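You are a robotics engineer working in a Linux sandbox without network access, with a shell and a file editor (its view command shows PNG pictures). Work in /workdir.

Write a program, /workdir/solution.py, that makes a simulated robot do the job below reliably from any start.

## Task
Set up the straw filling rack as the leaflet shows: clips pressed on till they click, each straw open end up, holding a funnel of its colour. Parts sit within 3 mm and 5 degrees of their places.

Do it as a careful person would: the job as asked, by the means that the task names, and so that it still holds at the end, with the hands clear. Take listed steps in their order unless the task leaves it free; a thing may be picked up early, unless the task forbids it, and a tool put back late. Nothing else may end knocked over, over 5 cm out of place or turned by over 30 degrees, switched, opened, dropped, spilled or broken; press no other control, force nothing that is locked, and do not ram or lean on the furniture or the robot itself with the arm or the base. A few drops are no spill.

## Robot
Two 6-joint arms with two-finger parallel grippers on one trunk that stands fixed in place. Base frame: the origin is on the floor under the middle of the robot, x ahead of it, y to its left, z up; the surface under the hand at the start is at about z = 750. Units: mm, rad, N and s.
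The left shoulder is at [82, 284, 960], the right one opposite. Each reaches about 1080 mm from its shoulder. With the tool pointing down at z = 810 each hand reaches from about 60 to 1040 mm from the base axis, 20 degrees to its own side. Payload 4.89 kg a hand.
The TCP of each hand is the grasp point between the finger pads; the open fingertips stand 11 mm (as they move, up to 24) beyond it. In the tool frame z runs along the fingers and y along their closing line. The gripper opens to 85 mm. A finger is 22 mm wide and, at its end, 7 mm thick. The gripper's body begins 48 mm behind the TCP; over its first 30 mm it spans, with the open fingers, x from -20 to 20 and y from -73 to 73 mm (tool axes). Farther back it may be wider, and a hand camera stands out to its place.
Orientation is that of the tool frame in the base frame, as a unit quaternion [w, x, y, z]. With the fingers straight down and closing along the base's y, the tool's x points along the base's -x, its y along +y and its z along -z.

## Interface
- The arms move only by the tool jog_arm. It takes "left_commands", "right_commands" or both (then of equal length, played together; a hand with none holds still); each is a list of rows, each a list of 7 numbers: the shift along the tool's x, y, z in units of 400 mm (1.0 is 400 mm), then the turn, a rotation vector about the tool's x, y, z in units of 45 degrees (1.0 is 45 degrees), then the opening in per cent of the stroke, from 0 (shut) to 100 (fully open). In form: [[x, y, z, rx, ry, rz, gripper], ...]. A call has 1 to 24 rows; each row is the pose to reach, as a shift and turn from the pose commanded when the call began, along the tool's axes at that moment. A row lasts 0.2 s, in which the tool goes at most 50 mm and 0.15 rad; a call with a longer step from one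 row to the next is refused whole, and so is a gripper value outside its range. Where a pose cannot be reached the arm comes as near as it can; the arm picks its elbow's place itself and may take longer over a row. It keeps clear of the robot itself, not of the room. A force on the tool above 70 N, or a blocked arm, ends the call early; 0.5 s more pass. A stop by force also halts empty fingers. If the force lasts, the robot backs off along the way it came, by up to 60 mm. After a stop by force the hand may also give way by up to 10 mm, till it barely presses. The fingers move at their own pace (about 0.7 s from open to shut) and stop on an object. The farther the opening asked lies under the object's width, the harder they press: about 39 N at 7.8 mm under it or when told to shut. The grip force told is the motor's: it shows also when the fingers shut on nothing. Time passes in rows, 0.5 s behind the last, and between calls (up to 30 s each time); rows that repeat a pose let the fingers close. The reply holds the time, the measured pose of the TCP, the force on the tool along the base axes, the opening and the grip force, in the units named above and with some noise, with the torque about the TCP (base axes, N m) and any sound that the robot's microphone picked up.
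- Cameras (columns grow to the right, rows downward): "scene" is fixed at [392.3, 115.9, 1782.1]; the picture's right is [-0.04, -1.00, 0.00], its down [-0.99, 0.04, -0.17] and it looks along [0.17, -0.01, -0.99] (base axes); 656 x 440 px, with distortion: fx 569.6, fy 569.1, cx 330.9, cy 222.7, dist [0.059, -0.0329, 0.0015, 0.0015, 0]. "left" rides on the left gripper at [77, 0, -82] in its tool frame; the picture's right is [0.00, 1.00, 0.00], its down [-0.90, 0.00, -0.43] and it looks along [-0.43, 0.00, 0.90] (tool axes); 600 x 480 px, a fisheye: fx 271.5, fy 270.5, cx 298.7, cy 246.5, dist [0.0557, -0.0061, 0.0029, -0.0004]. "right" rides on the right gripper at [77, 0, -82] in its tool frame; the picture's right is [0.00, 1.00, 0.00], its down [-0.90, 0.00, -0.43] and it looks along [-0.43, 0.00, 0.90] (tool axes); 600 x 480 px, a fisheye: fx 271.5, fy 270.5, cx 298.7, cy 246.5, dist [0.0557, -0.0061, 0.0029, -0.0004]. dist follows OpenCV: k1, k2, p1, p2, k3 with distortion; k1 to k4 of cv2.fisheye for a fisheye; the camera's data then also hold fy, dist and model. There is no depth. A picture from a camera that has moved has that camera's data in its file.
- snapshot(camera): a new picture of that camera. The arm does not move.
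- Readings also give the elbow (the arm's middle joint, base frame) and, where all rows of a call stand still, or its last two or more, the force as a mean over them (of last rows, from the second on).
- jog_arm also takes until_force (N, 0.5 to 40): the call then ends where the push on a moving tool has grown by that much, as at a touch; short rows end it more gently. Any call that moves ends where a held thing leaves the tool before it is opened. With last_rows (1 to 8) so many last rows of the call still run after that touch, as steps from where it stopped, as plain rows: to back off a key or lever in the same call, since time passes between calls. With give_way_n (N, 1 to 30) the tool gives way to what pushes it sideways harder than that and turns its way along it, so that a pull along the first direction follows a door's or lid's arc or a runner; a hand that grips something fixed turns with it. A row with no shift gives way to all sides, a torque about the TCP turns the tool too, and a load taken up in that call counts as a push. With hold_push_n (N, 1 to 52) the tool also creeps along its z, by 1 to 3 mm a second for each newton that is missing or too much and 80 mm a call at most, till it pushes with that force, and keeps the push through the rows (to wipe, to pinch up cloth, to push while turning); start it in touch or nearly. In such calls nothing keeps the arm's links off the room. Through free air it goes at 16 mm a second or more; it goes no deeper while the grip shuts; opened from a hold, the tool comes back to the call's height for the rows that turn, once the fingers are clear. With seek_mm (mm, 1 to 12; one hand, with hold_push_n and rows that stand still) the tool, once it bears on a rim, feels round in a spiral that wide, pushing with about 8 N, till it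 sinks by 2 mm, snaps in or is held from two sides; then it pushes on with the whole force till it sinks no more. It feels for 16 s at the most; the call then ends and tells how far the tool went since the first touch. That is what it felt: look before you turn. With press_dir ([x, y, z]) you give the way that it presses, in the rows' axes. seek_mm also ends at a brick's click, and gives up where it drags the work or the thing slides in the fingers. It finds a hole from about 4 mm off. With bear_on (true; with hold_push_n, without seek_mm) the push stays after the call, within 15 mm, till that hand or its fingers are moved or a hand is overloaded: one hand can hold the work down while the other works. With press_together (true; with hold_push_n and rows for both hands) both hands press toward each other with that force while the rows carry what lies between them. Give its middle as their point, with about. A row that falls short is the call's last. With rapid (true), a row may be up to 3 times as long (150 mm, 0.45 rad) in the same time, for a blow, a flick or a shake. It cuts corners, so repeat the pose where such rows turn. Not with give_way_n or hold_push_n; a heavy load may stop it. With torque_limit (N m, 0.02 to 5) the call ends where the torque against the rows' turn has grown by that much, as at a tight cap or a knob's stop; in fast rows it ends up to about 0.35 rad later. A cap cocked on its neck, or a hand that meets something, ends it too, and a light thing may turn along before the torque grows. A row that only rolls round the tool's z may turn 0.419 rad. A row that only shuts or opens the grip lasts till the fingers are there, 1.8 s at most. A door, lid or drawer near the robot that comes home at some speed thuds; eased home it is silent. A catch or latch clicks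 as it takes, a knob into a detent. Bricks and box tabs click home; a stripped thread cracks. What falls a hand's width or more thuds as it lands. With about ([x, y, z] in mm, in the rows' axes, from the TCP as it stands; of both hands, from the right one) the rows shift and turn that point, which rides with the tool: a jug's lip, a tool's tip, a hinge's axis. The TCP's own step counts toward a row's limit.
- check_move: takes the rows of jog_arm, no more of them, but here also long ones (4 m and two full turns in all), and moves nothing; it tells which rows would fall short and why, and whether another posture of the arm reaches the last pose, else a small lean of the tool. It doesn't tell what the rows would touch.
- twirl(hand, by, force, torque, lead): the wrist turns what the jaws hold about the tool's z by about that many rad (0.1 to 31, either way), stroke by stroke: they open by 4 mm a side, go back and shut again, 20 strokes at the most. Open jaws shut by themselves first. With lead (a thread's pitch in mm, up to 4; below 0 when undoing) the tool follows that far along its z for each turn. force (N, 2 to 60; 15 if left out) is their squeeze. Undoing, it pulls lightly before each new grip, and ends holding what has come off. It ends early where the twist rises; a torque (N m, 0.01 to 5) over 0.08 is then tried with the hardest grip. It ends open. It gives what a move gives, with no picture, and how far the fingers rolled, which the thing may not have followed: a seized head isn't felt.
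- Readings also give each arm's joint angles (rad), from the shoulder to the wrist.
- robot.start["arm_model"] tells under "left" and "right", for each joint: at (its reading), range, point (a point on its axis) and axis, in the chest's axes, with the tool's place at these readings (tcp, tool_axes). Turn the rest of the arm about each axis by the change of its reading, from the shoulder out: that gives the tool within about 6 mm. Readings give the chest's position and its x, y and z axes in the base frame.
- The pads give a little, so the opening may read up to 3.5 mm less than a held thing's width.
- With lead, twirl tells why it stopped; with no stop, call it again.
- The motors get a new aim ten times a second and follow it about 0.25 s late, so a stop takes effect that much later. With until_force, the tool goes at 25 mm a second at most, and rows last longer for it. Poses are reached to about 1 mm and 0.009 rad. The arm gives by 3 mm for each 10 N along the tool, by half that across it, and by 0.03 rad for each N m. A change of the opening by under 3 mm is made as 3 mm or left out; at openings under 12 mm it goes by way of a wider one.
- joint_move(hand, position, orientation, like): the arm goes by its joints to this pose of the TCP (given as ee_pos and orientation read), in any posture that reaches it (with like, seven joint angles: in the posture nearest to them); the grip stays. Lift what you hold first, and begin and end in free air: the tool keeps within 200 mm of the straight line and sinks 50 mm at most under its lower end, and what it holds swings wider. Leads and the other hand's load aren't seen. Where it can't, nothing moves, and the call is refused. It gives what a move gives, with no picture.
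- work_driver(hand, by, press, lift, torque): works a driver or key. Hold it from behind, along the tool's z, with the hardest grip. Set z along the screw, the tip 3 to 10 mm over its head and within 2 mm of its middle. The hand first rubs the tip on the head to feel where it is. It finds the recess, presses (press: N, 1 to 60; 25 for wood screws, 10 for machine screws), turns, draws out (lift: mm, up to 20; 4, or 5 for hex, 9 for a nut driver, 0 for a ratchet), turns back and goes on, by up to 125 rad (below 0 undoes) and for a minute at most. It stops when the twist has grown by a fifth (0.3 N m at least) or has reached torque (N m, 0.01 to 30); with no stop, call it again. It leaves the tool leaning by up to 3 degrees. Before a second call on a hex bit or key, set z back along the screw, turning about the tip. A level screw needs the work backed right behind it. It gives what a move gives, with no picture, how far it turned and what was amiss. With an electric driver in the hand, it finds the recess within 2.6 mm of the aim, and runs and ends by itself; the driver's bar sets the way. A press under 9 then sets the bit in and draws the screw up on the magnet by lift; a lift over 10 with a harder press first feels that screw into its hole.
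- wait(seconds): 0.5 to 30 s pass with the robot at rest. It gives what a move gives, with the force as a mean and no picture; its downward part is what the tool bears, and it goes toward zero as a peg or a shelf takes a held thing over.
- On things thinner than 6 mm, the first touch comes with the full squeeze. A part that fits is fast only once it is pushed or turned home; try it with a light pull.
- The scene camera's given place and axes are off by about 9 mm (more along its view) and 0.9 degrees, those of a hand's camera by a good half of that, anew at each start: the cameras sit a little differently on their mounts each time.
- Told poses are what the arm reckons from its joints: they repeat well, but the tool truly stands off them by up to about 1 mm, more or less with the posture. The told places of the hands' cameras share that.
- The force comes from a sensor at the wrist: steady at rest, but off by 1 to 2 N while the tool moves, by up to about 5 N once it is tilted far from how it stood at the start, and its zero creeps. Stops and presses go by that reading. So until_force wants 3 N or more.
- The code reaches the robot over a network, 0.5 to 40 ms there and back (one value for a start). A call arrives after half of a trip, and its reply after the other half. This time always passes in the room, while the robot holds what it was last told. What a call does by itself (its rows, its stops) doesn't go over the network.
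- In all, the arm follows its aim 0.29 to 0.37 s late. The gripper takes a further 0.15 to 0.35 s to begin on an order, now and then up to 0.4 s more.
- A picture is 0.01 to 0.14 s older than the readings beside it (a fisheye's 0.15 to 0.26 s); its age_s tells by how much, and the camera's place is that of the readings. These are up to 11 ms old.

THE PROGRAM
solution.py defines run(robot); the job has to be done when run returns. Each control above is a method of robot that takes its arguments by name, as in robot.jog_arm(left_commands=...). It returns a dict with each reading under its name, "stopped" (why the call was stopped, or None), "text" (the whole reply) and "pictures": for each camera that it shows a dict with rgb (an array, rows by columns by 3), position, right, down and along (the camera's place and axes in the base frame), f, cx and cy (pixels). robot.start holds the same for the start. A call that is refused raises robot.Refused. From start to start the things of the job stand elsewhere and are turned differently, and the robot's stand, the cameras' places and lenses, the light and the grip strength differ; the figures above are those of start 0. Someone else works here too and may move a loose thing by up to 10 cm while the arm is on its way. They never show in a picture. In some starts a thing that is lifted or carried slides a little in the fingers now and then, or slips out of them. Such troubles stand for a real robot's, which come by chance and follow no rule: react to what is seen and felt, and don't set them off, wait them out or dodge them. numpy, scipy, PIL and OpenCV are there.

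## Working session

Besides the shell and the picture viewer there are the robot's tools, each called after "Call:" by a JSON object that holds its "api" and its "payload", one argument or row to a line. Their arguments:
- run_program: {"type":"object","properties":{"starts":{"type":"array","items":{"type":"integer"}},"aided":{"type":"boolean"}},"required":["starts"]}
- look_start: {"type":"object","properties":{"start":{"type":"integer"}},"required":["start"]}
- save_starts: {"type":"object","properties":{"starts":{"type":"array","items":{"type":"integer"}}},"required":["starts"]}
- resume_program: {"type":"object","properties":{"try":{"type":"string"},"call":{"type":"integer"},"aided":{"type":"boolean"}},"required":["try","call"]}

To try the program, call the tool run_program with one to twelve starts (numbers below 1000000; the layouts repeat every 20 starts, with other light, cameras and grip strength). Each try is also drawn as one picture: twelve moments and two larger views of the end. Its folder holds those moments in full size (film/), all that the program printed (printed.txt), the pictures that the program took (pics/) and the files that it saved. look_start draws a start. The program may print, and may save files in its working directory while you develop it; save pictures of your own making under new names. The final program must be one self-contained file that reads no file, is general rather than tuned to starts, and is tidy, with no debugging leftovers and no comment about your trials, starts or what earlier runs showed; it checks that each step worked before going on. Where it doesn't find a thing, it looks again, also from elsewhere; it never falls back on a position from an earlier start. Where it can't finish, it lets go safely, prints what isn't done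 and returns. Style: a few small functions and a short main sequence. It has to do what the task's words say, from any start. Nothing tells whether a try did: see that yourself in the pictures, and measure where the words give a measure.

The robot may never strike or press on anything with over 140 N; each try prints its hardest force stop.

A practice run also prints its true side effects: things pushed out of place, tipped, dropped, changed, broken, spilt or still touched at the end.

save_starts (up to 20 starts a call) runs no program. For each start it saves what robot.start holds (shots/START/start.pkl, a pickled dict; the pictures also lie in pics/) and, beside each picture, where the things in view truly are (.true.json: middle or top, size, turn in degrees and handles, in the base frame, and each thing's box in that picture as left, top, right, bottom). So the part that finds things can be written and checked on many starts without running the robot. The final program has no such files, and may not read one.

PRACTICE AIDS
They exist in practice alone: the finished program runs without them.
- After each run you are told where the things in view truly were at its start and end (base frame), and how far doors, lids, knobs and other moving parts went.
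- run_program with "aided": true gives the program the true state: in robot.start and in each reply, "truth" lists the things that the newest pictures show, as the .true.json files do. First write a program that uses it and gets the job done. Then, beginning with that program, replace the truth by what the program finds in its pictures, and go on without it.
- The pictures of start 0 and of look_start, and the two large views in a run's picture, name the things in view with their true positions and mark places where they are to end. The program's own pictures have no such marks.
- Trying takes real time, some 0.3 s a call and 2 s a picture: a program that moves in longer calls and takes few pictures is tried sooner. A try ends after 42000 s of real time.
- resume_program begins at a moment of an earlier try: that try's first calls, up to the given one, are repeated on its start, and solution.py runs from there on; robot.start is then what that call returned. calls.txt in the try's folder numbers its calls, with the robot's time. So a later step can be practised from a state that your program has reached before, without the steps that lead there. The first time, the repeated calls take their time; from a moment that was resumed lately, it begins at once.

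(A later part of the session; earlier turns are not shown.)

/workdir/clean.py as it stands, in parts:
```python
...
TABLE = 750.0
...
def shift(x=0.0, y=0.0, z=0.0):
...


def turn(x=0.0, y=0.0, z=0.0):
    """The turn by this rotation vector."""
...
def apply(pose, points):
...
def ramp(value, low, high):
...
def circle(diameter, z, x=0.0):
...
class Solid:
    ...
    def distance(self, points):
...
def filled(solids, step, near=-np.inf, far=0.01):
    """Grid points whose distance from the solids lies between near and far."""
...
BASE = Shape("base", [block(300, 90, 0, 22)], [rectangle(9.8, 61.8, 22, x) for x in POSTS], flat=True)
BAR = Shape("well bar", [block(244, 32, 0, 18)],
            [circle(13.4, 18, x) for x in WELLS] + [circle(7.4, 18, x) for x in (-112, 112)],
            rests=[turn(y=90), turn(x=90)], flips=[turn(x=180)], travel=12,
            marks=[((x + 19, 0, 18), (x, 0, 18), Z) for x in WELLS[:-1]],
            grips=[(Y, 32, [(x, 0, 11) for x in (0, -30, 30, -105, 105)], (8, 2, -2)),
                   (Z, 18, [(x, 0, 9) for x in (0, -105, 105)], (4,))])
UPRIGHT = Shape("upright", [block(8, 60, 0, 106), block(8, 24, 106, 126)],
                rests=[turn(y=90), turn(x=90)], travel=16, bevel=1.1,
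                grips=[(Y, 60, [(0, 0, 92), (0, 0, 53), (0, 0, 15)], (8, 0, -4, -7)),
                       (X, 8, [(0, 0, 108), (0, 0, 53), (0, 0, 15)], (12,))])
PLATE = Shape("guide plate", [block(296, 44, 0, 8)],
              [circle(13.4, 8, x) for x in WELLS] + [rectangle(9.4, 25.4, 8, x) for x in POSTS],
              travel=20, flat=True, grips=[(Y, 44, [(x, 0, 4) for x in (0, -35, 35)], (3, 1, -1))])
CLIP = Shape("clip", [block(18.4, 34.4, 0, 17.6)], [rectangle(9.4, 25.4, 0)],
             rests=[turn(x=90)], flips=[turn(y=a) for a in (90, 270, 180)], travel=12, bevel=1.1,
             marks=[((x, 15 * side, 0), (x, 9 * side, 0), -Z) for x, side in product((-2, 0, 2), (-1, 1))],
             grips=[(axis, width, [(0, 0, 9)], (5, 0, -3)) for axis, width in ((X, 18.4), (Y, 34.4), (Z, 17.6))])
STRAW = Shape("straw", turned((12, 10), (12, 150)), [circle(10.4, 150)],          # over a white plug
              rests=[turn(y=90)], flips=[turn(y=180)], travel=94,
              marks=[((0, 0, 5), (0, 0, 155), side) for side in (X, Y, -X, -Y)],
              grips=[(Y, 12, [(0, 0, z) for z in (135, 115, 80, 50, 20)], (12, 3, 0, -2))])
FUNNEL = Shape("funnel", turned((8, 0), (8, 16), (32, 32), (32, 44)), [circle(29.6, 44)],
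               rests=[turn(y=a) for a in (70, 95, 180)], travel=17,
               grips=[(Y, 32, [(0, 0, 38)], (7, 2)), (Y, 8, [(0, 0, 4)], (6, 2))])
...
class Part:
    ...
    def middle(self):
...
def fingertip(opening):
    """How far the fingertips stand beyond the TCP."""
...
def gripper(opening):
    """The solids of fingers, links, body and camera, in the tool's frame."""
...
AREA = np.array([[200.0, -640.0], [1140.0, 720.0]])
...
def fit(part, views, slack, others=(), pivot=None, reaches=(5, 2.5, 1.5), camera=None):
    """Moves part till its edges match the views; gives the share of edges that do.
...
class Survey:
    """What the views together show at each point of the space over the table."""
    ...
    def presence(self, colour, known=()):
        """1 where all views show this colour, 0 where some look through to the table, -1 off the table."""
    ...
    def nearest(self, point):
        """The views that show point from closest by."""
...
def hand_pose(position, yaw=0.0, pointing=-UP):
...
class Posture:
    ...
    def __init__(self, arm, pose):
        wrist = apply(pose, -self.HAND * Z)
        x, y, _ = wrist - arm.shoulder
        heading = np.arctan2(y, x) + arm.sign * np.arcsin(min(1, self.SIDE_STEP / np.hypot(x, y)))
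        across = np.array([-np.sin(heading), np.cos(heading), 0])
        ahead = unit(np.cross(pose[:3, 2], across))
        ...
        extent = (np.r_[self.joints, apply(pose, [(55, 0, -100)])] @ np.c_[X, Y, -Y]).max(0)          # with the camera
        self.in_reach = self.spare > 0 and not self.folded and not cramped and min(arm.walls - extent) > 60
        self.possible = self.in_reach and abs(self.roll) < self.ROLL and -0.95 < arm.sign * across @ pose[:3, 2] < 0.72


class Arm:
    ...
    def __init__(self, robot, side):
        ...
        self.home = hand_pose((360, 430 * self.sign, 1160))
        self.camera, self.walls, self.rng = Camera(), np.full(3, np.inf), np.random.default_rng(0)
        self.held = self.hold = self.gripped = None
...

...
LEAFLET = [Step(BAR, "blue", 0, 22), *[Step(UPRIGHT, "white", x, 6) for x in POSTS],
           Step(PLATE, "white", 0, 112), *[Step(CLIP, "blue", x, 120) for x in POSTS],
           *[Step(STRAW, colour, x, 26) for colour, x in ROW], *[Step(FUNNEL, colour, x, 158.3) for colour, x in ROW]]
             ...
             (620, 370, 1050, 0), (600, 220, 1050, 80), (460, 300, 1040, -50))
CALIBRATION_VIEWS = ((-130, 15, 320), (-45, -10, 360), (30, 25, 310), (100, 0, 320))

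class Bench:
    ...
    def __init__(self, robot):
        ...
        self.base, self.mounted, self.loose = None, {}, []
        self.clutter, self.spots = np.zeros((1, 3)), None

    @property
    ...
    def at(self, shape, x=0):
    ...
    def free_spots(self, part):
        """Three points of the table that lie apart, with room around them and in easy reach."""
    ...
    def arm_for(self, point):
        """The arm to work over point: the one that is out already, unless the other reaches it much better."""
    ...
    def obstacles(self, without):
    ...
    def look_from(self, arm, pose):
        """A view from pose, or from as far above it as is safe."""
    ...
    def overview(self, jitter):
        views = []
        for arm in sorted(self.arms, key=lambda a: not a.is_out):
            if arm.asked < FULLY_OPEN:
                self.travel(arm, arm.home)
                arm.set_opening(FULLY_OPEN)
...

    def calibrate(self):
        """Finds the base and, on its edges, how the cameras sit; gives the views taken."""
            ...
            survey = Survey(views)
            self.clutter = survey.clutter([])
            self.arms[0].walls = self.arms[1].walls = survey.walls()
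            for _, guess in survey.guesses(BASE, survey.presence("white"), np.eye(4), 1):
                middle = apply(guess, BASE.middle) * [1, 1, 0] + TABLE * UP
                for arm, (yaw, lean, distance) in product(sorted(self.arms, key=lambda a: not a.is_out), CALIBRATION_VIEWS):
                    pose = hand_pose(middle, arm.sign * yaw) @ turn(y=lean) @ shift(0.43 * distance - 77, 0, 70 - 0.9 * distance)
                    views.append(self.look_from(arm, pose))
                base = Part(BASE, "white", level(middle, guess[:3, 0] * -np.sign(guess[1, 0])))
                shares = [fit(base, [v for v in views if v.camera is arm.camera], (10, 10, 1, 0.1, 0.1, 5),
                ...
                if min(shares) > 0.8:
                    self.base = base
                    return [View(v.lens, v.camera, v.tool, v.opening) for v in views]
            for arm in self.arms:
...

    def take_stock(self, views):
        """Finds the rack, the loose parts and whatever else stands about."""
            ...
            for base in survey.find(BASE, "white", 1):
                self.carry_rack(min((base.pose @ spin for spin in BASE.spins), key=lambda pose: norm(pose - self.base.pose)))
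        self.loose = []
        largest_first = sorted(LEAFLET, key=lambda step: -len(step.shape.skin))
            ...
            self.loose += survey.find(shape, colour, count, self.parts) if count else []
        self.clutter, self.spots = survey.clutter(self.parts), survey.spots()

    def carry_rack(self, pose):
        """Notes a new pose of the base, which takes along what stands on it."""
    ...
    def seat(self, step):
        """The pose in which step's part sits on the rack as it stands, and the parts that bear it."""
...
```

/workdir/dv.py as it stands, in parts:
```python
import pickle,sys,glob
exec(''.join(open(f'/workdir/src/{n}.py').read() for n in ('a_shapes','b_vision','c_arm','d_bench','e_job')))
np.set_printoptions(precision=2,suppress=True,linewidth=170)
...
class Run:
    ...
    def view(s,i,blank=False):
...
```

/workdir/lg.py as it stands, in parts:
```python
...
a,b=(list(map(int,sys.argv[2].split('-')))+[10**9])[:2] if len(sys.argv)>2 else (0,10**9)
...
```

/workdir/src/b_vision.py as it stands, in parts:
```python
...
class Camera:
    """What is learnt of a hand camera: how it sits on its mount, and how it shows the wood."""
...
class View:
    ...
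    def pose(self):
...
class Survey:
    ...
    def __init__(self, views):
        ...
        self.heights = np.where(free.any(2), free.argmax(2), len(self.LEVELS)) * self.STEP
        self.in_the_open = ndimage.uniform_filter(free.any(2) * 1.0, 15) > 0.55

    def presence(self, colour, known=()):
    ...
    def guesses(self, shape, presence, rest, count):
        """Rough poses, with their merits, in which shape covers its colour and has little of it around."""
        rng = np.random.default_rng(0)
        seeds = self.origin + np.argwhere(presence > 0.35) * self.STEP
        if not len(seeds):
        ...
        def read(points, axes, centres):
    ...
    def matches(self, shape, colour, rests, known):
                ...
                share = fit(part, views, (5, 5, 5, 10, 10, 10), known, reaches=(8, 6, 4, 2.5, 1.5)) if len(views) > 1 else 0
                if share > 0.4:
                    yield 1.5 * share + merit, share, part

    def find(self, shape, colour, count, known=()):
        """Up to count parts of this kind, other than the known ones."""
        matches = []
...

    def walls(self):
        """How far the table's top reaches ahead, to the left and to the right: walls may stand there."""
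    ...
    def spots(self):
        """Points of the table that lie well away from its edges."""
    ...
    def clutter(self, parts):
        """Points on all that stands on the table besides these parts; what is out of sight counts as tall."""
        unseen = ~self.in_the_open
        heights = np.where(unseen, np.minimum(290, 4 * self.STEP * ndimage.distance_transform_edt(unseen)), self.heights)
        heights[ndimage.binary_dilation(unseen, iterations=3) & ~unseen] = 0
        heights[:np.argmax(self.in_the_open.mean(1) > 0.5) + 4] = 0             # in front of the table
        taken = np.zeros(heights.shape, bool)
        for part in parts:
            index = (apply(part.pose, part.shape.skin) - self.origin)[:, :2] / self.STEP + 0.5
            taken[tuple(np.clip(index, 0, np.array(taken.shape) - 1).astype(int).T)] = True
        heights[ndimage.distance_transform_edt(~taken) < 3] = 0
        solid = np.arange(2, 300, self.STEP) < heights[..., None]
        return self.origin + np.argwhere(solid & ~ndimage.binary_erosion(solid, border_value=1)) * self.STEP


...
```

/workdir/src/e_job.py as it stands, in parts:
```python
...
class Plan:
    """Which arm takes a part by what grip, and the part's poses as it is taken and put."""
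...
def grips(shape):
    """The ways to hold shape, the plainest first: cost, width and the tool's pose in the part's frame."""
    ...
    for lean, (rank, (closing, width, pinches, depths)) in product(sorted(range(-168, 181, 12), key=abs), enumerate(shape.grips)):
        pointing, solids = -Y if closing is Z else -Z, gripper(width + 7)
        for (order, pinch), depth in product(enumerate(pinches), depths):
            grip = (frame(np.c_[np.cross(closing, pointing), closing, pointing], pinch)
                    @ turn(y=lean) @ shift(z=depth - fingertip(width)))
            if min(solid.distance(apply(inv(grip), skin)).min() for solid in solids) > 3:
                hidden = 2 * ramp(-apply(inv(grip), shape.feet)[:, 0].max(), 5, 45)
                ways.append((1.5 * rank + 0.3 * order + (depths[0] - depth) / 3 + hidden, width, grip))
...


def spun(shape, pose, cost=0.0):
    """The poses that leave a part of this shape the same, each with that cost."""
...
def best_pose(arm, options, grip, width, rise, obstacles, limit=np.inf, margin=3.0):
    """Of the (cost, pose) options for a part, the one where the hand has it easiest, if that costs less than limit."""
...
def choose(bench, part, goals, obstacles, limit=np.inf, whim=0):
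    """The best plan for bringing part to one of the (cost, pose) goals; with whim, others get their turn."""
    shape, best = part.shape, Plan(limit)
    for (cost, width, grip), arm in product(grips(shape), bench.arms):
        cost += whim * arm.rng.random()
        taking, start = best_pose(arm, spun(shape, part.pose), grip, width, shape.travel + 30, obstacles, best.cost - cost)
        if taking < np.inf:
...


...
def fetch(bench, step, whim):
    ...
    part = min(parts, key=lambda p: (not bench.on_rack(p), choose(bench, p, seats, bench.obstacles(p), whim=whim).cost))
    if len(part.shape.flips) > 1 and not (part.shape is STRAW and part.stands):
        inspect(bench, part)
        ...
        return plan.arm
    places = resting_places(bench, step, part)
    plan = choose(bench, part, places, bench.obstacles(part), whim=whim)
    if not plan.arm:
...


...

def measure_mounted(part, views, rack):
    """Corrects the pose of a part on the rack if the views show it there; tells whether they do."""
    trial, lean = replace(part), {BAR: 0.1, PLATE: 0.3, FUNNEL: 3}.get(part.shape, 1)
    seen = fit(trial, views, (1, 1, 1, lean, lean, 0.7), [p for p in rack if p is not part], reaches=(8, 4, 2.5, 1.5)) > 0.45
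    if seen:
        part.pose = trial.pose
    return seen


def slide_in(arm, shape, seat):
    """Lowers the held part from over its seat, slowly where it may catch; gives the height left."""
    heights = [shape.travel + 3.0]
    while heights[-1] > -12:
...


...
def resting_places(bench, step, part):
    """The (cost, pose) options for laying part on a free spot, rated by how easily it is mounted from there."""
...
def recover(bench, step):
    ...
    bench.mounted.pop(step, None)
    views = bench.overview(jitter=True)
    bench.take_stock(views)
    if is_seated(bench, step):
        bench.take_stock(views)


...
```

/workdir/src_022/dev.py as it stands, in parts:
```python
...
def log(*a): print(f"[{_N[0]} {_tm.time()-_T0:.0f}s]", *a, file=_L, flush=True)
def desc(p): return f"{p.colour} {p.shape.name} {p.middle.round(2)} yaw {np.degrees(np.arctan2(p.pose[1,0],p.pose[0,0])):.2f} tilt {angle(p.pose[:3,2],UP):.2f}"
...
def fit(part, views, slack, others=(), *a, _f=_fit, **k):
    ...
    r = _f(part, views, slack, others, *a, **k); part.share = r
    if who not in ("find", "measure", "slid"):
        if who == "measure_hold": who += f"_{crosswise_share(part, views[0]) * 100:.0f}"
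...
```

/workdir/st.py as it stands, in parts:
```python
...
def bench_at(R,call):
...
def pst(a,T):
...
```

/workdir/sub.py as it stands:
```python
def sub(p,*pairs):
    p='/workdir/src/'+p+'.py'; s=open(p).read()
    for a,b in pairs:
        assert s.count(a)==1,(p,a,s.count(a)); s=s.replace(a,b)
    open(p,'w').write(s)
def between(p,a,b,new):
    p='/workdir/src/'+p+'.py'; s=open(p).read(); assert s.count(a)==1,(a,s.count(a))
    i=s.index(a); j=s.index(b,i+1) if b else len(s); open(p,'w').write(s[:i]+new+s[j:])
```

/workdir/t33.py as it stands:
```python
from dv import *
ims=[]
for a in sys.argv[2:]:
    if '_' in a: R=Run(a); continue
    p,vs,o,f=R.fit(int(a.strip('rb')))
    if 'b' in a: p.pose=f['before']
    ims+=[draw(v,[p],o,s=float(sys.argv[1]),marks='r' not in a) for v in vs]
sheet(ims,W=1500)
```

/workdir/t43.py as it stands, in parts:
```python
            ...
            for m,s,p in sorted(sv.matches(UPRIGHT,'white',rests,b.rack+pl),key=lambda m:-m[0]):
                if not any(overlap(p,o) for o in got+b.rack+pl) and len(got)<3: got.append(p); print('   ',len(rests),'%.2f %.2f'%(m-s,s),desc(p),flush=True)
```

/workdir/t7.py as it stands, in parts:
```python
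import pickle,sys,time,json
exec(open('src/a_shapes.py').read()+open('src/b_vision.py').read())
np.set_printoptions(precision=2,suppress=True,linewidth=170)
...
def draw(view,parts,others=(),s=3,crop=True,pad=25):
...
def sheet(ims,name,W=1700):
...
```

View /workdir/v/a.png

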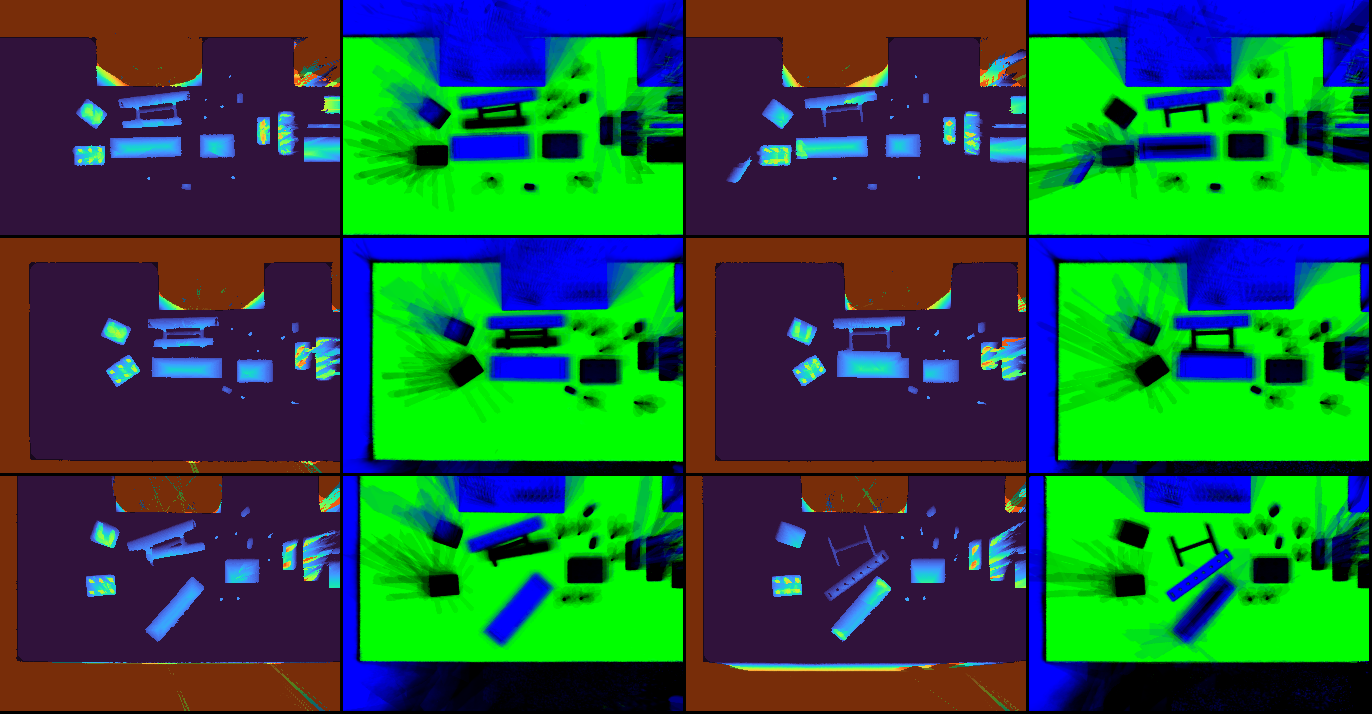

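```bash
cd /workdir && python3 - <<'E'
from sub import *
sub('b_vision',
('''        self.in_the_open = ndimage.uniform_filter(free.any(2) * 1.0, 15) > 0.55
''','''        backdrop = ndimage.grey_opening(ndimage.median_filter(~free[..., 0], 7), 61, mode="nearest")
        self.in_the_open = ~ndimage.maximum_filter(backdrop, (1, 5))
'''),
('''        """Points on all that stands on the table besides these parts; what is out of sight counts as tall."""
        unseen = ~self.in_the_open
        heights = np.where(unseen, np.minimum(290, 4 * self.STEP * ndimage.distance_transform_edt(unseen)), self.heights)
        heights[ndimage.binary_dilation(unseen, iterations=3) & ~unseen] = 0
        heights[:np.argmax(self.in_the_open.mean(1) > 0.5) + 4] = 0             # in front of the table
        taken = np.zeros(heights.shape, bool)
''','''        """Points on all that stands on the table besides these parts, and on the leaning boards and walls behind."""
        taken = np.zeros(self.heights.shape, bool)
'''),
('''        heights[ndimage.distance_transform_edt(~taken) < 3] = 0
''','''        boards = np.minimum(280, 12 + ndimage.distance_transform_edt(~self.in_the_open, sampling=(2 * self.STEP, 280)))
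        heights = np.where(self.in_the_open, self.heights * (ndimage.distance_transform_edt(~taken) >= 3), boards)
        front, *_, back = np.flatnonzero(self.in_the_open.mean(1) > 0.1)
        heights[:front + 4], heights[back + 1:] = 0, 280
'''),
('''                if share > 0.4:
                    yield 1.5 * share + merit, share, part
''','''                remote = ramp(norm(part.middle - known[0].middle), 450, 750) if known else 0
                rating = 1.5 * share + merit - 0.5 * remote
                if share > 0.4 and rating > 1.1:
                    yield rating, share, part
'''),
('''"""Up to count parts of this kind, other than the known ones."""''','''"""Up to count parts of this kind, other than the known ones and best near the first of those."""'''))
sub('c_arm',('min(arm.walls - extent) > 60','min(arm.walls - extent) > 65'))
sub('d_bench',
('''            self.clutter = survey.clutter([])
            self.arms[0].walls = self.arms[1].walls = survey.walls()
''','''            self.note_room(survey)
'''),
('''        self.clutter, self.spots = survey.clutter(self.parts), survey.spots()
''','''        self.note_room(survey)

    def note_room(self, survey):
        self.clutter, self.spots = survey.clutter(self.parts), survey.spots()
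        for arm in self.arms:
            arm.walls = survey.walls()
'''),
('''                self.carry_rack(min((base.pose @ spin for spin in BASE.spins), key=lambda pose: norm(pose - self.base.pose)))
''','''                if base.stands and abs(base.pose[2, 3] - TABLE) < 4:
                    self.carry_rack(min((base.pose @ spin for spin in BASE.spins), key=lambda p: norm(p - self.base.pose)))
'''))
sub('e_job',
('''            if min(solid.distance(apply(inv(grip), skin)).min() for solid in solids) > 3:
''','''            x, y, z = apply(inv(grip), shape.skin).T
            bite = np.minimum(11 - abs(x), fingertip(width) - z)[abs(y) > width / 2 - 0.7].max()
            if bite > 2.5 and min(solid.distance(apply(inv(grip), skin)).min() for solid in solids) > 3:
'''),
('''    shape, best = part.shape, Plan(limit)
''','''    shape, best = part.shape, Plan(limit)
    starts = spun(shape, shift(z=max(0, TABLE - apply(part.pose, shape.corners)[:, 2].min())) @ part.pose)
'''),
('best_pose(arm, spun(shape, part.pose), grip','best_pose(arm, starts, grip'),
('''    places = resting_places(bench, step, part)
''','''    places = [(cost + whim * RANDOM.random(), pose) for cost, pose in resting_places(bench, step, part)]
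'''))
sub('a_shapes',('''for x in (0, -105, 105)], (4,))''','''for x in (0, -105, 105)], (4, -4, -11))'''),
('''(0, 0, 15)], (12,))''','''(0, 0, 15)], (12, -12))'''),
('''UP = Z
''','''UP = Z
RANDOM = np.random.default_rng(0)
'''))
import re
for n in ('c_arm','d_bench','e_job'):
    p=f'src/{n}.py'; s=open(p).read()
    s=s.replace('self.camera, self.walls, self.rng = Camera(), np.full(3, np.inf), np.random.default_rng(0)','self.camera, self.walls = Camera(), np.full(3, np.inf)')
    s=re.sub(r'(self|arm)\.rng\b','RANDOM',s); open(p,'w').write(s)
p='src/b_vision.py'; s=open(p).read(); s=s.replace('        rng = np.random.default_rng(0)\n','').replace('rng.','RANDOM.'); open(p,'w').write(s)
sub('dev',('("find", "measure", "slid")','("find", "matches", "measure", "slid")'))
E
python3 - <<'E'
from st import *
for s in (BAR,UPRIGHT,PLATE,CLIP,STRAW,FUNNEL): print(s.name,len(grips(s)),Counter(w for _,w,_ in grips(s)))
E
sed -i "s/'%.2f %.2f'%(m-s,s)/'%.2f %.2f'%(m,s)/" t43.py; python3 t43.py 23_40:2,3;  python3 lg.py 23_49 1000-1600 'funnel.*(PLAN|hold)|PLAN.*red fun|hold.*red fun|MISH|SLID' | cut -c1-170 | awk '/PLAN.*red fun/{f=1} f' | head -48
```

```text
well bar 493 Counter({32: 303, 18: 190})
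upright 346 Counter({60: 253, 8: 93})
guide plate 168 Counter({44: 168})
clip 270 Counter({18.4: 90, 34.4: 90, 17.6: 90})
23_40 246 ['white guide plate [734.69  97.15 767.25] yaw 97.10 tilt 0.53'] need 2
    3 1.88 0.91 white upright [666.46 328.66 819.7 ] yaw 53.14 tilt 0.29
23_40 330 ['white guide plate [734.72  97.03 766.99] yaw 97.05 tilt 0.63'] need 1
[1009] PLAN right red funnel [559.58 -119.47 771.96] yaw 18.10 tilt 0.21 cost 0.04 w 32 tip [0. 0. 31.] lean 0 tilts [0,0]
[1021] fit#1448 hold_100 [344] 0.97 red funnel [559.85 -120.12 812.38] yaw 18.30 tilt 0.36 d [0.06 -0.31 -0.09 -0.05 -0.23 -0. ]
[1023] fit#1449 hold_98 [345] 0.87 red funnel [368.49 -4.88 981.67] yaw 27.54 tilt 0.04 d [0.02 -0.11 -0.08 -0.04 -0.22 -0. ]
[1028] SLIDE left 17.7
[1030] fit#1450 hold_86 [346] 0.77 red funnel [368.18 -5.51 955.21] yaw 27.66 tilt 0.18 d [0.09 -0.07 -0.22 -0.04 -0.23 -0. ]
[1036] SLIDE left 17.94
[1038] fit#1451 hold_89 [347] 0.77 red funnel [369.29 -4.21 955.42] yaw 27.66 tilt 0.02 d [-0.02 -0.27 -0.03 -0.05 -0.2 -0. ]
[1045] SLIDE left 17.65
[1047] fit#1452 hold_85 [348] 0.79 red funnel [367.74 -6.19 956.06] yaw 27.54 tilt 0.10 d [-0.13 -0.34 -0.17 -0.04 -0.21 -0. ]
[1052] SLIDE left 17.89
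[1054] fit#1453 hold_89 [349] 0.77 red funnel [367.37 -4.88 955.33] yaw 27.41 tilt 0.31 d [0.09 -0.18 -0.04 -0.02 -0.28 -0. ]
[1059] SLIDE left 17.75
[1061] fit#1454 hold_86 [350] 0.80 red funnel [368.83 -6.06 955.43] yaw 27.54 tilt 0.48 d [0.04 -0.13 -0.24 -0.04 -0.23 -0. ]
[1072] SLIDE left 18.06
[1074] fit#1455 hold_90 [351] 0.84 red funnel [370.13 -4.35 954.97] yaw 27.54 tilt 0.39 d [0.02 -0.16 -0.18 -0.02 -0.21 -0. ]
[1084] SLIDE left 17.99
[1086] fit#1456 hold_92 [352] 0.79 red funnel [366.68 -5.84 955.79] yaw 27.54 tilt 0.16 d [-0.1 -0.05 -0.3 -0.03 -0.18 -0. ]
[1091] SLIDE left 18.22
[1093] fit#1457 hold_84 [353] 0.74 red funnel [368.23 -3.58 954.97] yaw 27.66 tilt 0.03 d [0.07 -0.08 -0.18 -0.05 -0.2 -0. ]
[1100] SLIDE left 17.89
[1102] fit#1458 hold_90 [354] 0.82 red funnel [368.66 -6.88 955.43] yaw 27.30 tilt 0.11 d [-0.14 -0.13 -0.34 -0.04 -0.25 -0. ]
[1111] SLIDE left 18.16
[1113] fit#1459 hold_90 [355] 0.84 red funnel [370.57 -5.73 955.19] yaw 27.30 tilt 0.26 d [0.14 -0.1 -0.09 -0.05 -0.24 -0. ]
[1116] SLIDE left 17.81
[1118] fit#1460 hold_80 [356] 0.72 red funnel [366.39 -4.37 955.86] yaw 27.66 tilt 0.10 d [0.03 -0.07 -0.27 -0.04 -0.2 -0. ]
[1123] SLIDE left 18.09
[1125] fit#1461 hold_84 [357] 0.76 red funnel [371.4 -3.22 954.9 ] yaw 27.55 tilt 0.23 d [0.03 -0.11 -0.21 -0.05 -0.16 -0. ]
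[1129] SLIDE left 17.83
[1131] fit#1462 hold_87 [358] 0.72 red funnel [365.35 -6.31 955.44] yaw 27.66 tilt 0.58 d [-0.1 -0.19 -0.25 -0.03 -0.22 -0. ]
[1135] SLIDE left 17.96
[1137] fit#1463 hold_94 [359] 0.87 red funnel [372.16 -3.8 955.46] yaw 27.66 tilt 0.43 d [-0.05 0. -0.27 -0.05 -0.22 -0. ]
[1143] SLIDE left 17.99
[1145] fit#1464 hold_87 [360] 0.75 red funnel [364.72 -7.09 955.41] yaw 27.54 tilt 0.12 d [0.11 -0.11 -0.12 -0.02 -0.21 -0. ]
[1149] SLIDE left 17.93
[1151] fit#1465 hold_91 [361] 0.77 red funnel [368.3 -5.8 955.2] yaw 27.66 tilt 0.17 d [0.06 -0.27 0.1 -0.03 -0.19 -0. ]
[1158] SLIDE left 17.52
[1160] fit#1466 hold_85 [362] 0.78 red funnel [369.25 -4.65 955.63] yaw 27.54 tilt 0.35 d [0.31 0.08 0.07 -0.05 -0.32 -0. ]
[1164] SLIDE left 17.65
[1165] MISHAP the red funnel does not go into its place
[1214] PLAN right red funnel [759.45 -180.34 772.18] yaw -8.95 tilt 0.17 cost 0.05 w 32 tip [0. 0. 31.] lean 0 tilts [0,0]
[1226] fit#1545 hold_100 [384] 0.92 red funnel [759.29 -180.33 812.46] yaw 6.07 tilt 0.33 d [-0.4 -0.28 -0.54 0.02 -0.3 -0. ]
[1228] fit#1546 hold_99 [385] 0.93 red funnel [366.11 -1.54 982.07] yaw 27.54 tilt 0.12 d [-0.02 -0.18 -0.35 0.03 -0.22 -0. ]
[1240] SLIDE left -0.16
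[1250] PLAN right red funnel [847.77 -257.22 772.43] yaw 49.66 tilt 0.47 cost 0.23 w 32 tip [0. 0. 31.] lean 0 tilts [0,0]
[1262] fit#1555 hold_99 [393] 0.95 red funnel [848.02 -257.45 812.49] yaw 4.59 tilt 0.33 d [-0.2 -0.41 -0.58 -0.03 -0.31 0. ]
[1265] fit#1556 hold_98 [394] 0.84 red funnel [404.18 -2.68 982.3 ] yaw -2.64 tilt 0.25 d [0.21 -0.12 -0.09 -0.02 -0.2 0. ]
[1270] SLIDE left -1.03
[1300] SLIDE left -1.48Traceback (most recent call last):
  File "<stdin>", line 2, in <module>
  File "<string>", line 1016, in grips
    return umr_maximum(a, axis, None, out, keepdims, initial, where)
ValueError: zero-size array to reduction operation maximum which has no identity
```

```bash
cd /workdir && python3 - <<'E'
from sub import *
sub('e_job',('''            x, y, z = apply(inv(grip), shape.skin).T
            bite = np.minimum(11 - abs(x), fingertip(width) - z)[abs(y) > width / 2 - 0.7].max()
            if bite > 2.5 and min''','''            bites = min(solid.distance(apply(grip, pad)).min() for solid in shape.solids) < 0
            if bites and min'''),
('''gripper(width + 7)
''','''gripper(width + 7)
        pad = list(product(np.linspace(-8.5, 8.5, 9), [width / 2 - 0.4], fingertip(width) - np.arange(2.5, 30)))
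'''))
E
python3 - <<'E'
from st import *
for s in (BAR,UPRIGHT,PLATE,CLIP,STRAW,FUNNEL): print(s.name,len(grips(s)),Counter(w for _,w,_ in grips(s)))
R=Run('23_40'); S=R.D['S'][3]; b=bench_at(R,S['call']); sv=Survey([R.view(j) for j in S['views']])
T=[t for s in R.D['S'] for t in s['loose'] if t[0]=='upright' and norm(t[2][:2,3]-(462,482))<80][0][2]; p=Part(UPRIGHT,'white',T)
pr=sv.presence('white',b.rack); idx=((apply(T,filled(UPRIGHT.solids,2,far=-1))-sv.origin)/4+.5).astype(int); print('presence',pr[tuple(idx.T)].mean(),'votes',sv.votes[tuple(idx.T)].astype(float).mean(0))
vs=sv.nearest(p.middle); print(fit(p,vs,(5,5,5,10,10,10),b.rack),desc(p))
ims=[draw(v,[p],b.rack,s=1.5) for v in vs]
for v in vs: v.lens={**v.lens,'rgb':np.dstack([v.colours['white'],v.colours['wood'],v.colours['white']])}
sheet(ims+[draw(v,[p],b.rack,s=1.5,marks=False) for v in vs],W=1400)
E
python3 lg.py 23_49 600-1215 'mounted.*red straw|PLACED red straw|fell|track_base' | grep -B1 -E "red straw \[36|fell" | cut -c1-200
```

```text
well bar 493 Counter({32: 303, 18: 190})
upright 358 Counter({60: 265, 8: 93})
guide plate 168 Counter({44: 168})
clip 270 Counter({18.4: 90, 34.4: 90, 17.6: 90})
straw 483 Counter({12: 483})
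funnel 90 Counter({32: 60, 8: 30})
presence 0.48211285 votes [3.83 0.   0.12 0.43 0.25 0.03 5.24]
0.6102941176470589 white upright [462.31 481.73 780.59] yaw 57.94 tilt 90.50
[641] fit#795 track_base [215,216] 0.97 base [461.43 -5.33 760.69] yaw -2.40 tilt 0.00 d [-0.08 -0.01 -0.14 0. -0. 0.01]
[641] fit#797 mounted [215,216] 0.65 red straw [366.43 -1.93 855.74] yaw -2.37 tilt 2.85 d [0.07 -0.02 0.06 1.99 1.68 -0. ]
--
[645] fit#898 track_base [217,218] 0.97 base [461.51 -5.13 760.88] yaw -2.39 tilt 0.00 d [0.02 0.19 0.06 0. -0. 0.02]
[645] fit#900 mounted [217,218] 0.67 red straw [366.54 -1.72 855.73] yaw -2.36 tilt 2.81 d [0.29 -0.2 -0.15 2.14 1.83 -0. ]
--
[1009] fit#1443 track_base [339,340] 1.00 base [461.23 -5.63 761.07] yaw -2.42 tilt 0.00 d [-0.39 -0.47 0.25 -0. -0. 0.08]
[1009] fit#1444 mounted [339,340] 0.64 red straw [366.38 -2.03 855.62] yaw -2.38 tilt 2.99 d [0.12 0.16 -0.3 0.27 -0.06 -0.01]
--
[1209] fit#1537 track_base [377,378] 1.00 base [461.12 -5.56 760.81] yaw -2.51 tilt 0.00 d [-0.07 -0.14 -0.36 0. 0. -0.07]
[1209] fit#1538 mounted [377,378] 0.96 red straw [365.62 -0.74 855.37] yaw -2.50 tilt 1.32 d [-0.66 1.06 0.02 -1.51 -0.81 0.01]
[1214] fit#1540 track_base [379,380] 0.99 base [461.38 -5.36 760.93] yaw -2.40 tilt 0.00 d [0.25 0.19 0.12 -0. 0. 0.1 ]
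[1214] fit#1541 mounted [379,380] 0.89 red straw [366.16 -0.77 856.08] yaw -2.40 tilt 0.31 d [0.29 -0.05 0.59 -0.56 -1.01 -0. ]
```

View /workdir/v/a.png

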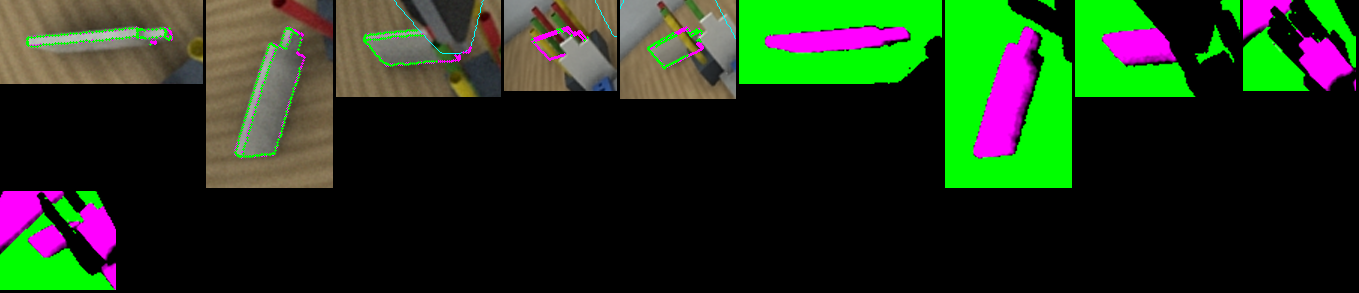

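```bash
cd /workdir && python3 lg.py 23_49 575-604 | cut -c1-200 | tail -8; python3 lg.py 23_49 1023-1028 | cut -c1-200;  python3 lg.py 23_49 1165-1600 'MISH|PLAN' | cut -c1-170; python3 t33.py 2 23_49 797 1444 1541
```

```text
[590] PLAN left red straw [495.66 253.73 836.78] yaw -21.57 tilt 0.45 cost 0.64 w 12 tip [0. 0. 123.] lean 0 tilts [0,0]
[594] fit#643 pick [197,198] 1.00 red straw [495.73 254.14 836.78] yaw -6.57 tilt 0.05 d [0.07 0.41 -0.01 0.31 -0.27 -0. ]
[597] fit#644 pick [197,198,199] 0.98 red straw [495.76 254.27 836.69] yaw -6.57 tilt 0.06 d [0.03 0.13 -0.09 -0.01 -0. -0. ]
[597] fit#645 pick [199] 0.99 red straw [495.74 254.37 836.68] yaw -6.57 tilt 0.06 d [-0.02 0.1 -0. -0. -0. 0. ]
[599] L {u4.0} [495.9,254.1,904.9] F [0.1,1.4,0.5] w 24.4 0.1
[602] fit#646 hold_96 [200] 0.95 red straw [495.7 254.26 940.58] yaw -6.77 tilt 0.18 d [-0.15 -0.08 -0.39 -0.04 0.17 -0. ]
[603] L {} [366.7,-1.9,1052.9] F [0.2,1.5,0.1] w 27.9 0.0 INJECTED left the tool
[603] MISHAP the red straw slipped out of the fingers
[1023] fit#1449 hold_98 [345] 0.87 red funnel [368.49 -4.88 981.67] yaw 27.54 tilt 0.04 d [0.02 -0.11 -0.08 -0.04 -0.22 -0. ]
[1028] R {u4.0} [368.6,-4.4,980.5] F [0.1,-0.7,1.5] w 32.4 19.5 TOUCH7 
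[1028] SLIDE left 17.7
[1165] MISHAP the red funnel does not go into its place
[1214] PLAN right red funnel [759.45 -180.34 772.18] yaw -8.95 tilt 0.17 cost 0.05 w 32 tip [0. 0. 31.] lean 0 tilts [0,0]
[1250] PLAN right red funnel [847.77 -257.22 772.43] yaw 49.66 tilt 0.47 cost 0.23 w 32 tip [0. 0. 31.] lean 0 tilts [0,0]
[1281] PLAN left yellow funnel [486.29 -138.66 771.63] yaw 116.65 tilt 0.64 cost 0.11 w 32 tip [0. 0. 31.] lean 0 tilts [1,0]
[1311] PLAN right yellow funnel [747.26 -309.31 771.71] yaw 29.69 tilt 0.81 cost 0.98 w 32 tip [-1. 0. 31.] lean 12 tilts [11,12]
[1341] PLAN right green funnel [511.98 -308.7 772.05] yaw 167.93 tilt 0.20 cost 0.09 w 32 tip [0. 0. 31.] lean 0 tilts [0,0]
[1357] MISHAP the right arm fell short of its aim
[1404] PLAN right green funnel [800.56 -301.09 772.2 ] yaw 102.22 tilt 0.46 cost 0.14 w 32 tip [0. 0. 31.] lean 0 tilts [0,0]
[1548] PLAN right green funnel [570.86 -365.27 772.09] yaw 31.26 tilt 0.80 cost 0.22 w 32 tip [0. 0. 31.] lean 0 tilts [1,0]
```

View /workdir/v/a.png

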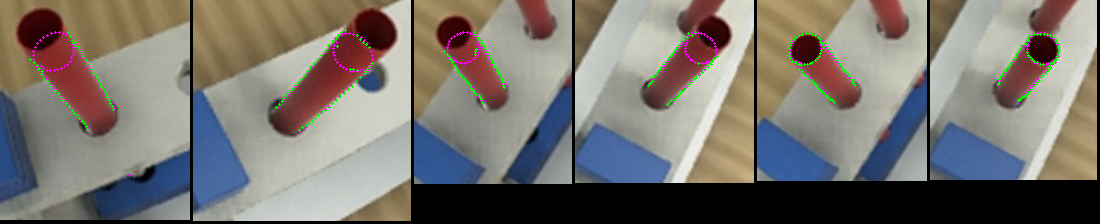

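```bash
cd /workdir && grep -E "^\[(135[2-9]|136[0-2]) " runs/023_start49/log.txt | cut -c1-520; python3 - <<'E'
from st import *
R=Run('23_49'); b=bench_at(R,1357)
for i,v in enumerate(R.V):
    if 1335<v['call']<1360: print(v['call'],pst(b.arms[1],v['tool']))
E
```

```text
[1353 4111s]  fit#1585 measure_hold_99 [420] 0.95 green funnel [ 512.05 -308.53  811.39] yaw 2.98 tilt 0.42 d [-0.24 -0.11 -0.33  0.02 -0.25  0.  ]
[1355 4117s]  fit#1586 measure_hold_95 [421] 0.83 green funnel [521.63  -8.06 982.42] yaw -2.29 tilt 0.37 d [-0.11 -0.07 -0.55 -0.01 -0.09 -0.  ]
[1357 4127s] MISHAP the right arm fell short of its aim
[1359 4251s]   jog right {'until_force': 4.0} t 3162.7 [800.7, -300.1, 815.8] F [-0.1, -0.7, 0.5] M [0.07, -0.03, -0.02] w 32.4 18.6 
[1360 4254s]   jog right {'until_force': 4.0} t 3165.8 [800.9, -300.3, 804.2] F [0.4, -0.3, 1.5] M [0.02, 0.01, -0.02] w 32.4 19.0 stopped in row 13 (right hand): the force on the tool changed by as much as was asked; the commanded pose now lies on the row's line, as far along as the tool got
1337 p [ 502.   47. 1012.] z [ 0. -0. -1.] camup -0.0 ok True spare 202 roll 37 wrist [ 502.   47. 1254.] knuckle [ 420.   -9. 1254.] end [ 496. -120. 1254.]
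1339 p [ 539.  -64. 1012.] z [ 0. -0. -1.] camup -0.0 ok True spare 243 roll 26 wrist [ 539.  -63. 1254.] knuckle [ 447. -104. 1254.] end [ 501. -226. 1254.]
1341 p [ 543.   46. 1012.] z [ 0. -0. -1.] camup -0.0 ok True spare 177 roll 35 wrist [ 543.   46. 1254.] knuckle [ 458.   -7. 1254.] end [ 530. -120. 1254.]
1343 p [ 535. -363.  876.] z [-0.    0.01 -1.  ] camup 0.0 ok True spare 414 roll -13 wrist [ 536. -365. 1118.] knuckle [ 437. -348. 1118.] end [ 415. -480. 1118.]
1345 p [ 529. -253.  877.] z [-0.    0.01 -1.  ] camup 0.0 ok True spare 395 roll 1 wrist [ 530. -255. 1119.] knuckle [ 430. -261. 1119.] end [ 439. -395. 1119.]
1348 p [ 512. -308.  848.] z [-0.    0.01 -1.  ] camup 0.0 ok True spare 437 roll -6 wrist [ 512. -310. 1090.] knuckle [ 412. -304. 1091.] end [ 405. -438. 1091.]
1353 p [ 512. -309.  844.] z [-0.    0.01 -1.  ] camup 0.0 ok True spare 439 roll -6 wrist [ 513. -310. 1086.] knuckle [ 413. -305. 1086.] end [ 406. -439. 1086.]
1355 p [ 522.   -8. 1014.] z [-0.01  0.01 -1.  ] camup 0.0 ok True spare 222 roll 31 wrist [ 524.  -10. 1256.] knuckle [ 436.  -58. 1257.] end [ 501. -175. 1257.]
```

```bash
cd /workdir && python3 - <<'E'
from sub import *
between('e_job','def measure_mounted(','def slide_in(','''def measure_mounted(part, views, rack):
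    """Corrects the pose of a part on the rack if the views show it there and no higher; tells whether they do."""
    lean, others = {BAR: 0.1, PLATE: 0.3, FUNNEL: 3}.get(part.shape, 1), [p for p in rack if p is not part]
    trials = [replace(part, pose=shift(z=rise) @ part.pose) for rise in (0, 7, 14)]
    shares = [fit(trial, views, (1, 1, 1, lean, lean, 0.7), others, reaches=(8, 4, 2.5, 1.5)) for trial in trials]
    seen = shares[0] > max(0.45, max(shares) - 0.1)
    if seen:
        part.pose = trials[0].pose
    return seen


''')
sub('e_job',
('''    views = bench.overview(jitter=True)
    bench.take_stock(views)
    if is''','''    near = np.r_[bench.sought.middle[:2] + RANDOM.uniform(-40, 40, 2), TABLE]
    views = bench.overview(jitter=True) + bench.all_round(bench.arm_for(near), near)
    bench.take_stock(views)
    if is'''),
('''    if len(part.shape.flips) > 1 and not''','''    bench.sought = part
    if len(part.shape.flips) > 1 and not'''))
sub('d_bench',
('CALIBRATION_VIEWS = (','ALL_ROUND = ('),
('''        self.clutter, self.spots = np.zeros((1, 3)), None
''','''        self.clutter, self.spots, self.sought = np.zeros((1, 3)), None, None
'''),
('''                for arm, (yaw, lean, distance) in product(sorted(self.arms, key=lambda a: not a.is_out), CALIBRATION_VIEWS):
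                    pose = hand_pose(middle, arm.sign * yaw) @ turn(y=lean) @ shift(0.43 * distance - 77, 0, 70 - 0.9 * distance)
                    views.append(self.look_from(arm, pose))
''','''                for arm in sorted(self.arms, key=lambda a: not a.is_out):
                    views += self.all_round(arm, middle)
'''),
('''                    self.base = base
''','''                    self.base = self.sought = base
'''),
('''    def calibrate(self):''','''    def all_round(self, arm, point):
        """Views of a point of the table from all sides."""
        return [self.look_from(arm, hand_pose(point, arm.sign * yaw) @ turn(y=lean) @ shift(0.43 * far - 77, 0, 70 - 0.9 * far))
                for yaw, lean, far in ALL_ROUND]

    def calibrate(self):'''),
('RANDOM.uniform([-60, -50, 0, -50], [0, 50, 40, 50])','RANDOM.uniform([-60, -40, 0, -50], [0, 30 + place[1] / 4, 40, 50])'))
sub('dev',('''    if who not in ("find", "matches", "measure", "slid"):
''','''    if who == "measure_mounted" and part is not fr.f_locals["trials"][0]:
        if r > fr.f_locals["trials"][0].share: log("RAISED", f"{r:.2f}", desc(part))
    elif who not in ("find", "matches", "measure", "slid"):
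'''))
E
cat > t46.py <<'E'
# offline: full stock with the new survey, and the plans for every step
from st import *
import time
ims=[]
for n in sys.argv[1:]:
    R=Run(n); S=R.D['S'][0]; b=bench_at(R,S['call']); old=b.loose; t=time.time()
    b.take_stock([R.view(j) for j in S['views']]); out=[]
    worst=max(min(norm(p.middle-q.middle) for q in old if q.shape is p.shape) for p in b.loose); print(n,len(b.loose),'worst %.1f'%worst,b.arms[0].walls,'%.0fs'%(time.time()-t))
    H=np.zeros((236,341)); idx=((b.clutter[:,:2]-AREA[0])/4+.5).astype(int); np.maximum.at(H,tuple(idx.T),b.clutter[:,2]-750)
    im=cv2.applyColorMap(np.clip(H*.85,0,255).astype(np.uint8),cv2.COLORMAP_TURBO)
    for p in b.parts: im[tuple(((apply(p.pose,p.shape.skin)[:,:2]-AREA[0])/4+.5).astype(int).T)]=255
    for q in b.free_spots(b.loose[2]): cv2.circle(im,tuple(int(a) for a in ((q[:2]-AREA[0])/4)[::-1]),3,(255,0,255),-1)
    ims.append(im[::-1,::-1])
    for step in LEAFLET:
        seats=spun(step.shape,b.seat(step)[0]); pl=[(choose(b,p,seats,b.obstacles(p)),p) for p in b.loose if p.shape is step.shape and p.colour==step.colour]
        p,part=min(pl,key=lambda a:a[0].cost); out.append('%s%.1f'%(step.shape.name.split()[-1][0],p.cost))
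        b.loose.remove(part); part.pose=b.seat(step)[0]; b.mounted[step]=part
    print('  ',' '.join(out),flush=True)
sheet(ims,name=f'v/a{sys.argv[1]}.png',W=1400)
E
(timeout 575 python3 t46.py 23_40 23_63 22_37 > v/o1.txt 2>&1 &  timeout 575 python3 t46.py 21_44 23_38 21_55 > v/o2.txt 2>&1; wait); cat v/o1.txt v/o2.txt; python3 -c "
import cv2,numpy as np;cv2.imwrite('v/a.png',np.vstack([cv2.imread('v/a23_40.png'),cv2.imread('v/a21_44.png')]))"
```

```text
23_40 18 worst 7.0 [ 992.  752. 1040.] 80s
   b2.6 u0.4 u0.4 p4.4 c2.4 c3.8 s0.5 s1.0 s0.1 s6.3 s1.6 s1.9 f0.1 f0.3 f0.3 f0.4 f0.2 f0.2
23_63 18 worst 6.6 [1040.  600. 1040.] 82s
   b3.7 u1.6 u2.0 p3.2 c2.9 c5.3 s0.9 s1.6 s0.2 s1.9 s0.4 s2.8 f0.4 f1.7 f0.2 f0.2 f0.2 f0.2
22_37 18 worst 49.9 [1192.  648. 1040.] 67s
   b3.9 u1.9 u3.8 p3.8 c6.7 c7.7 s0.5 s0.6 s0.0 s1.8 s1.5 s2.1 f0.1 f1.9 f0.9 f0.9 f0.2 f0.5
21_44 18 worst 15.7 [ 992.  800. 1040.] 68s
   b3.6 u0.8 u1.6 p3.2 c2.6 c3.9 s0.6 s1.5 s1.8 s2.3 s0.6 s1.2 f0.1 f0.6 f0.3 f0.5 f0.2 f0.2
23_38 18 worst 0.9 [1088.  648. 1040.] 69s
   b3.6 u1.0 u3.8 p0.6 c3.7 c5.6 s0.4 s0.6 s0.2 s0.5 s0.4 s0.7 f0.1 f0.2 f0.7 f0.8 f0.2 f0.4
21_55 18 worst 2.1 [1136.  752. 1040.] 101s
   b3.6 u1.2 u2.7 p3.2 c6.0 c8.5 s0.6 s0.7 s0.1 s0.6 s0.1 s1.2 f0.2 f0.8 f0.2 f2.0 f1.0 f5.3
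```

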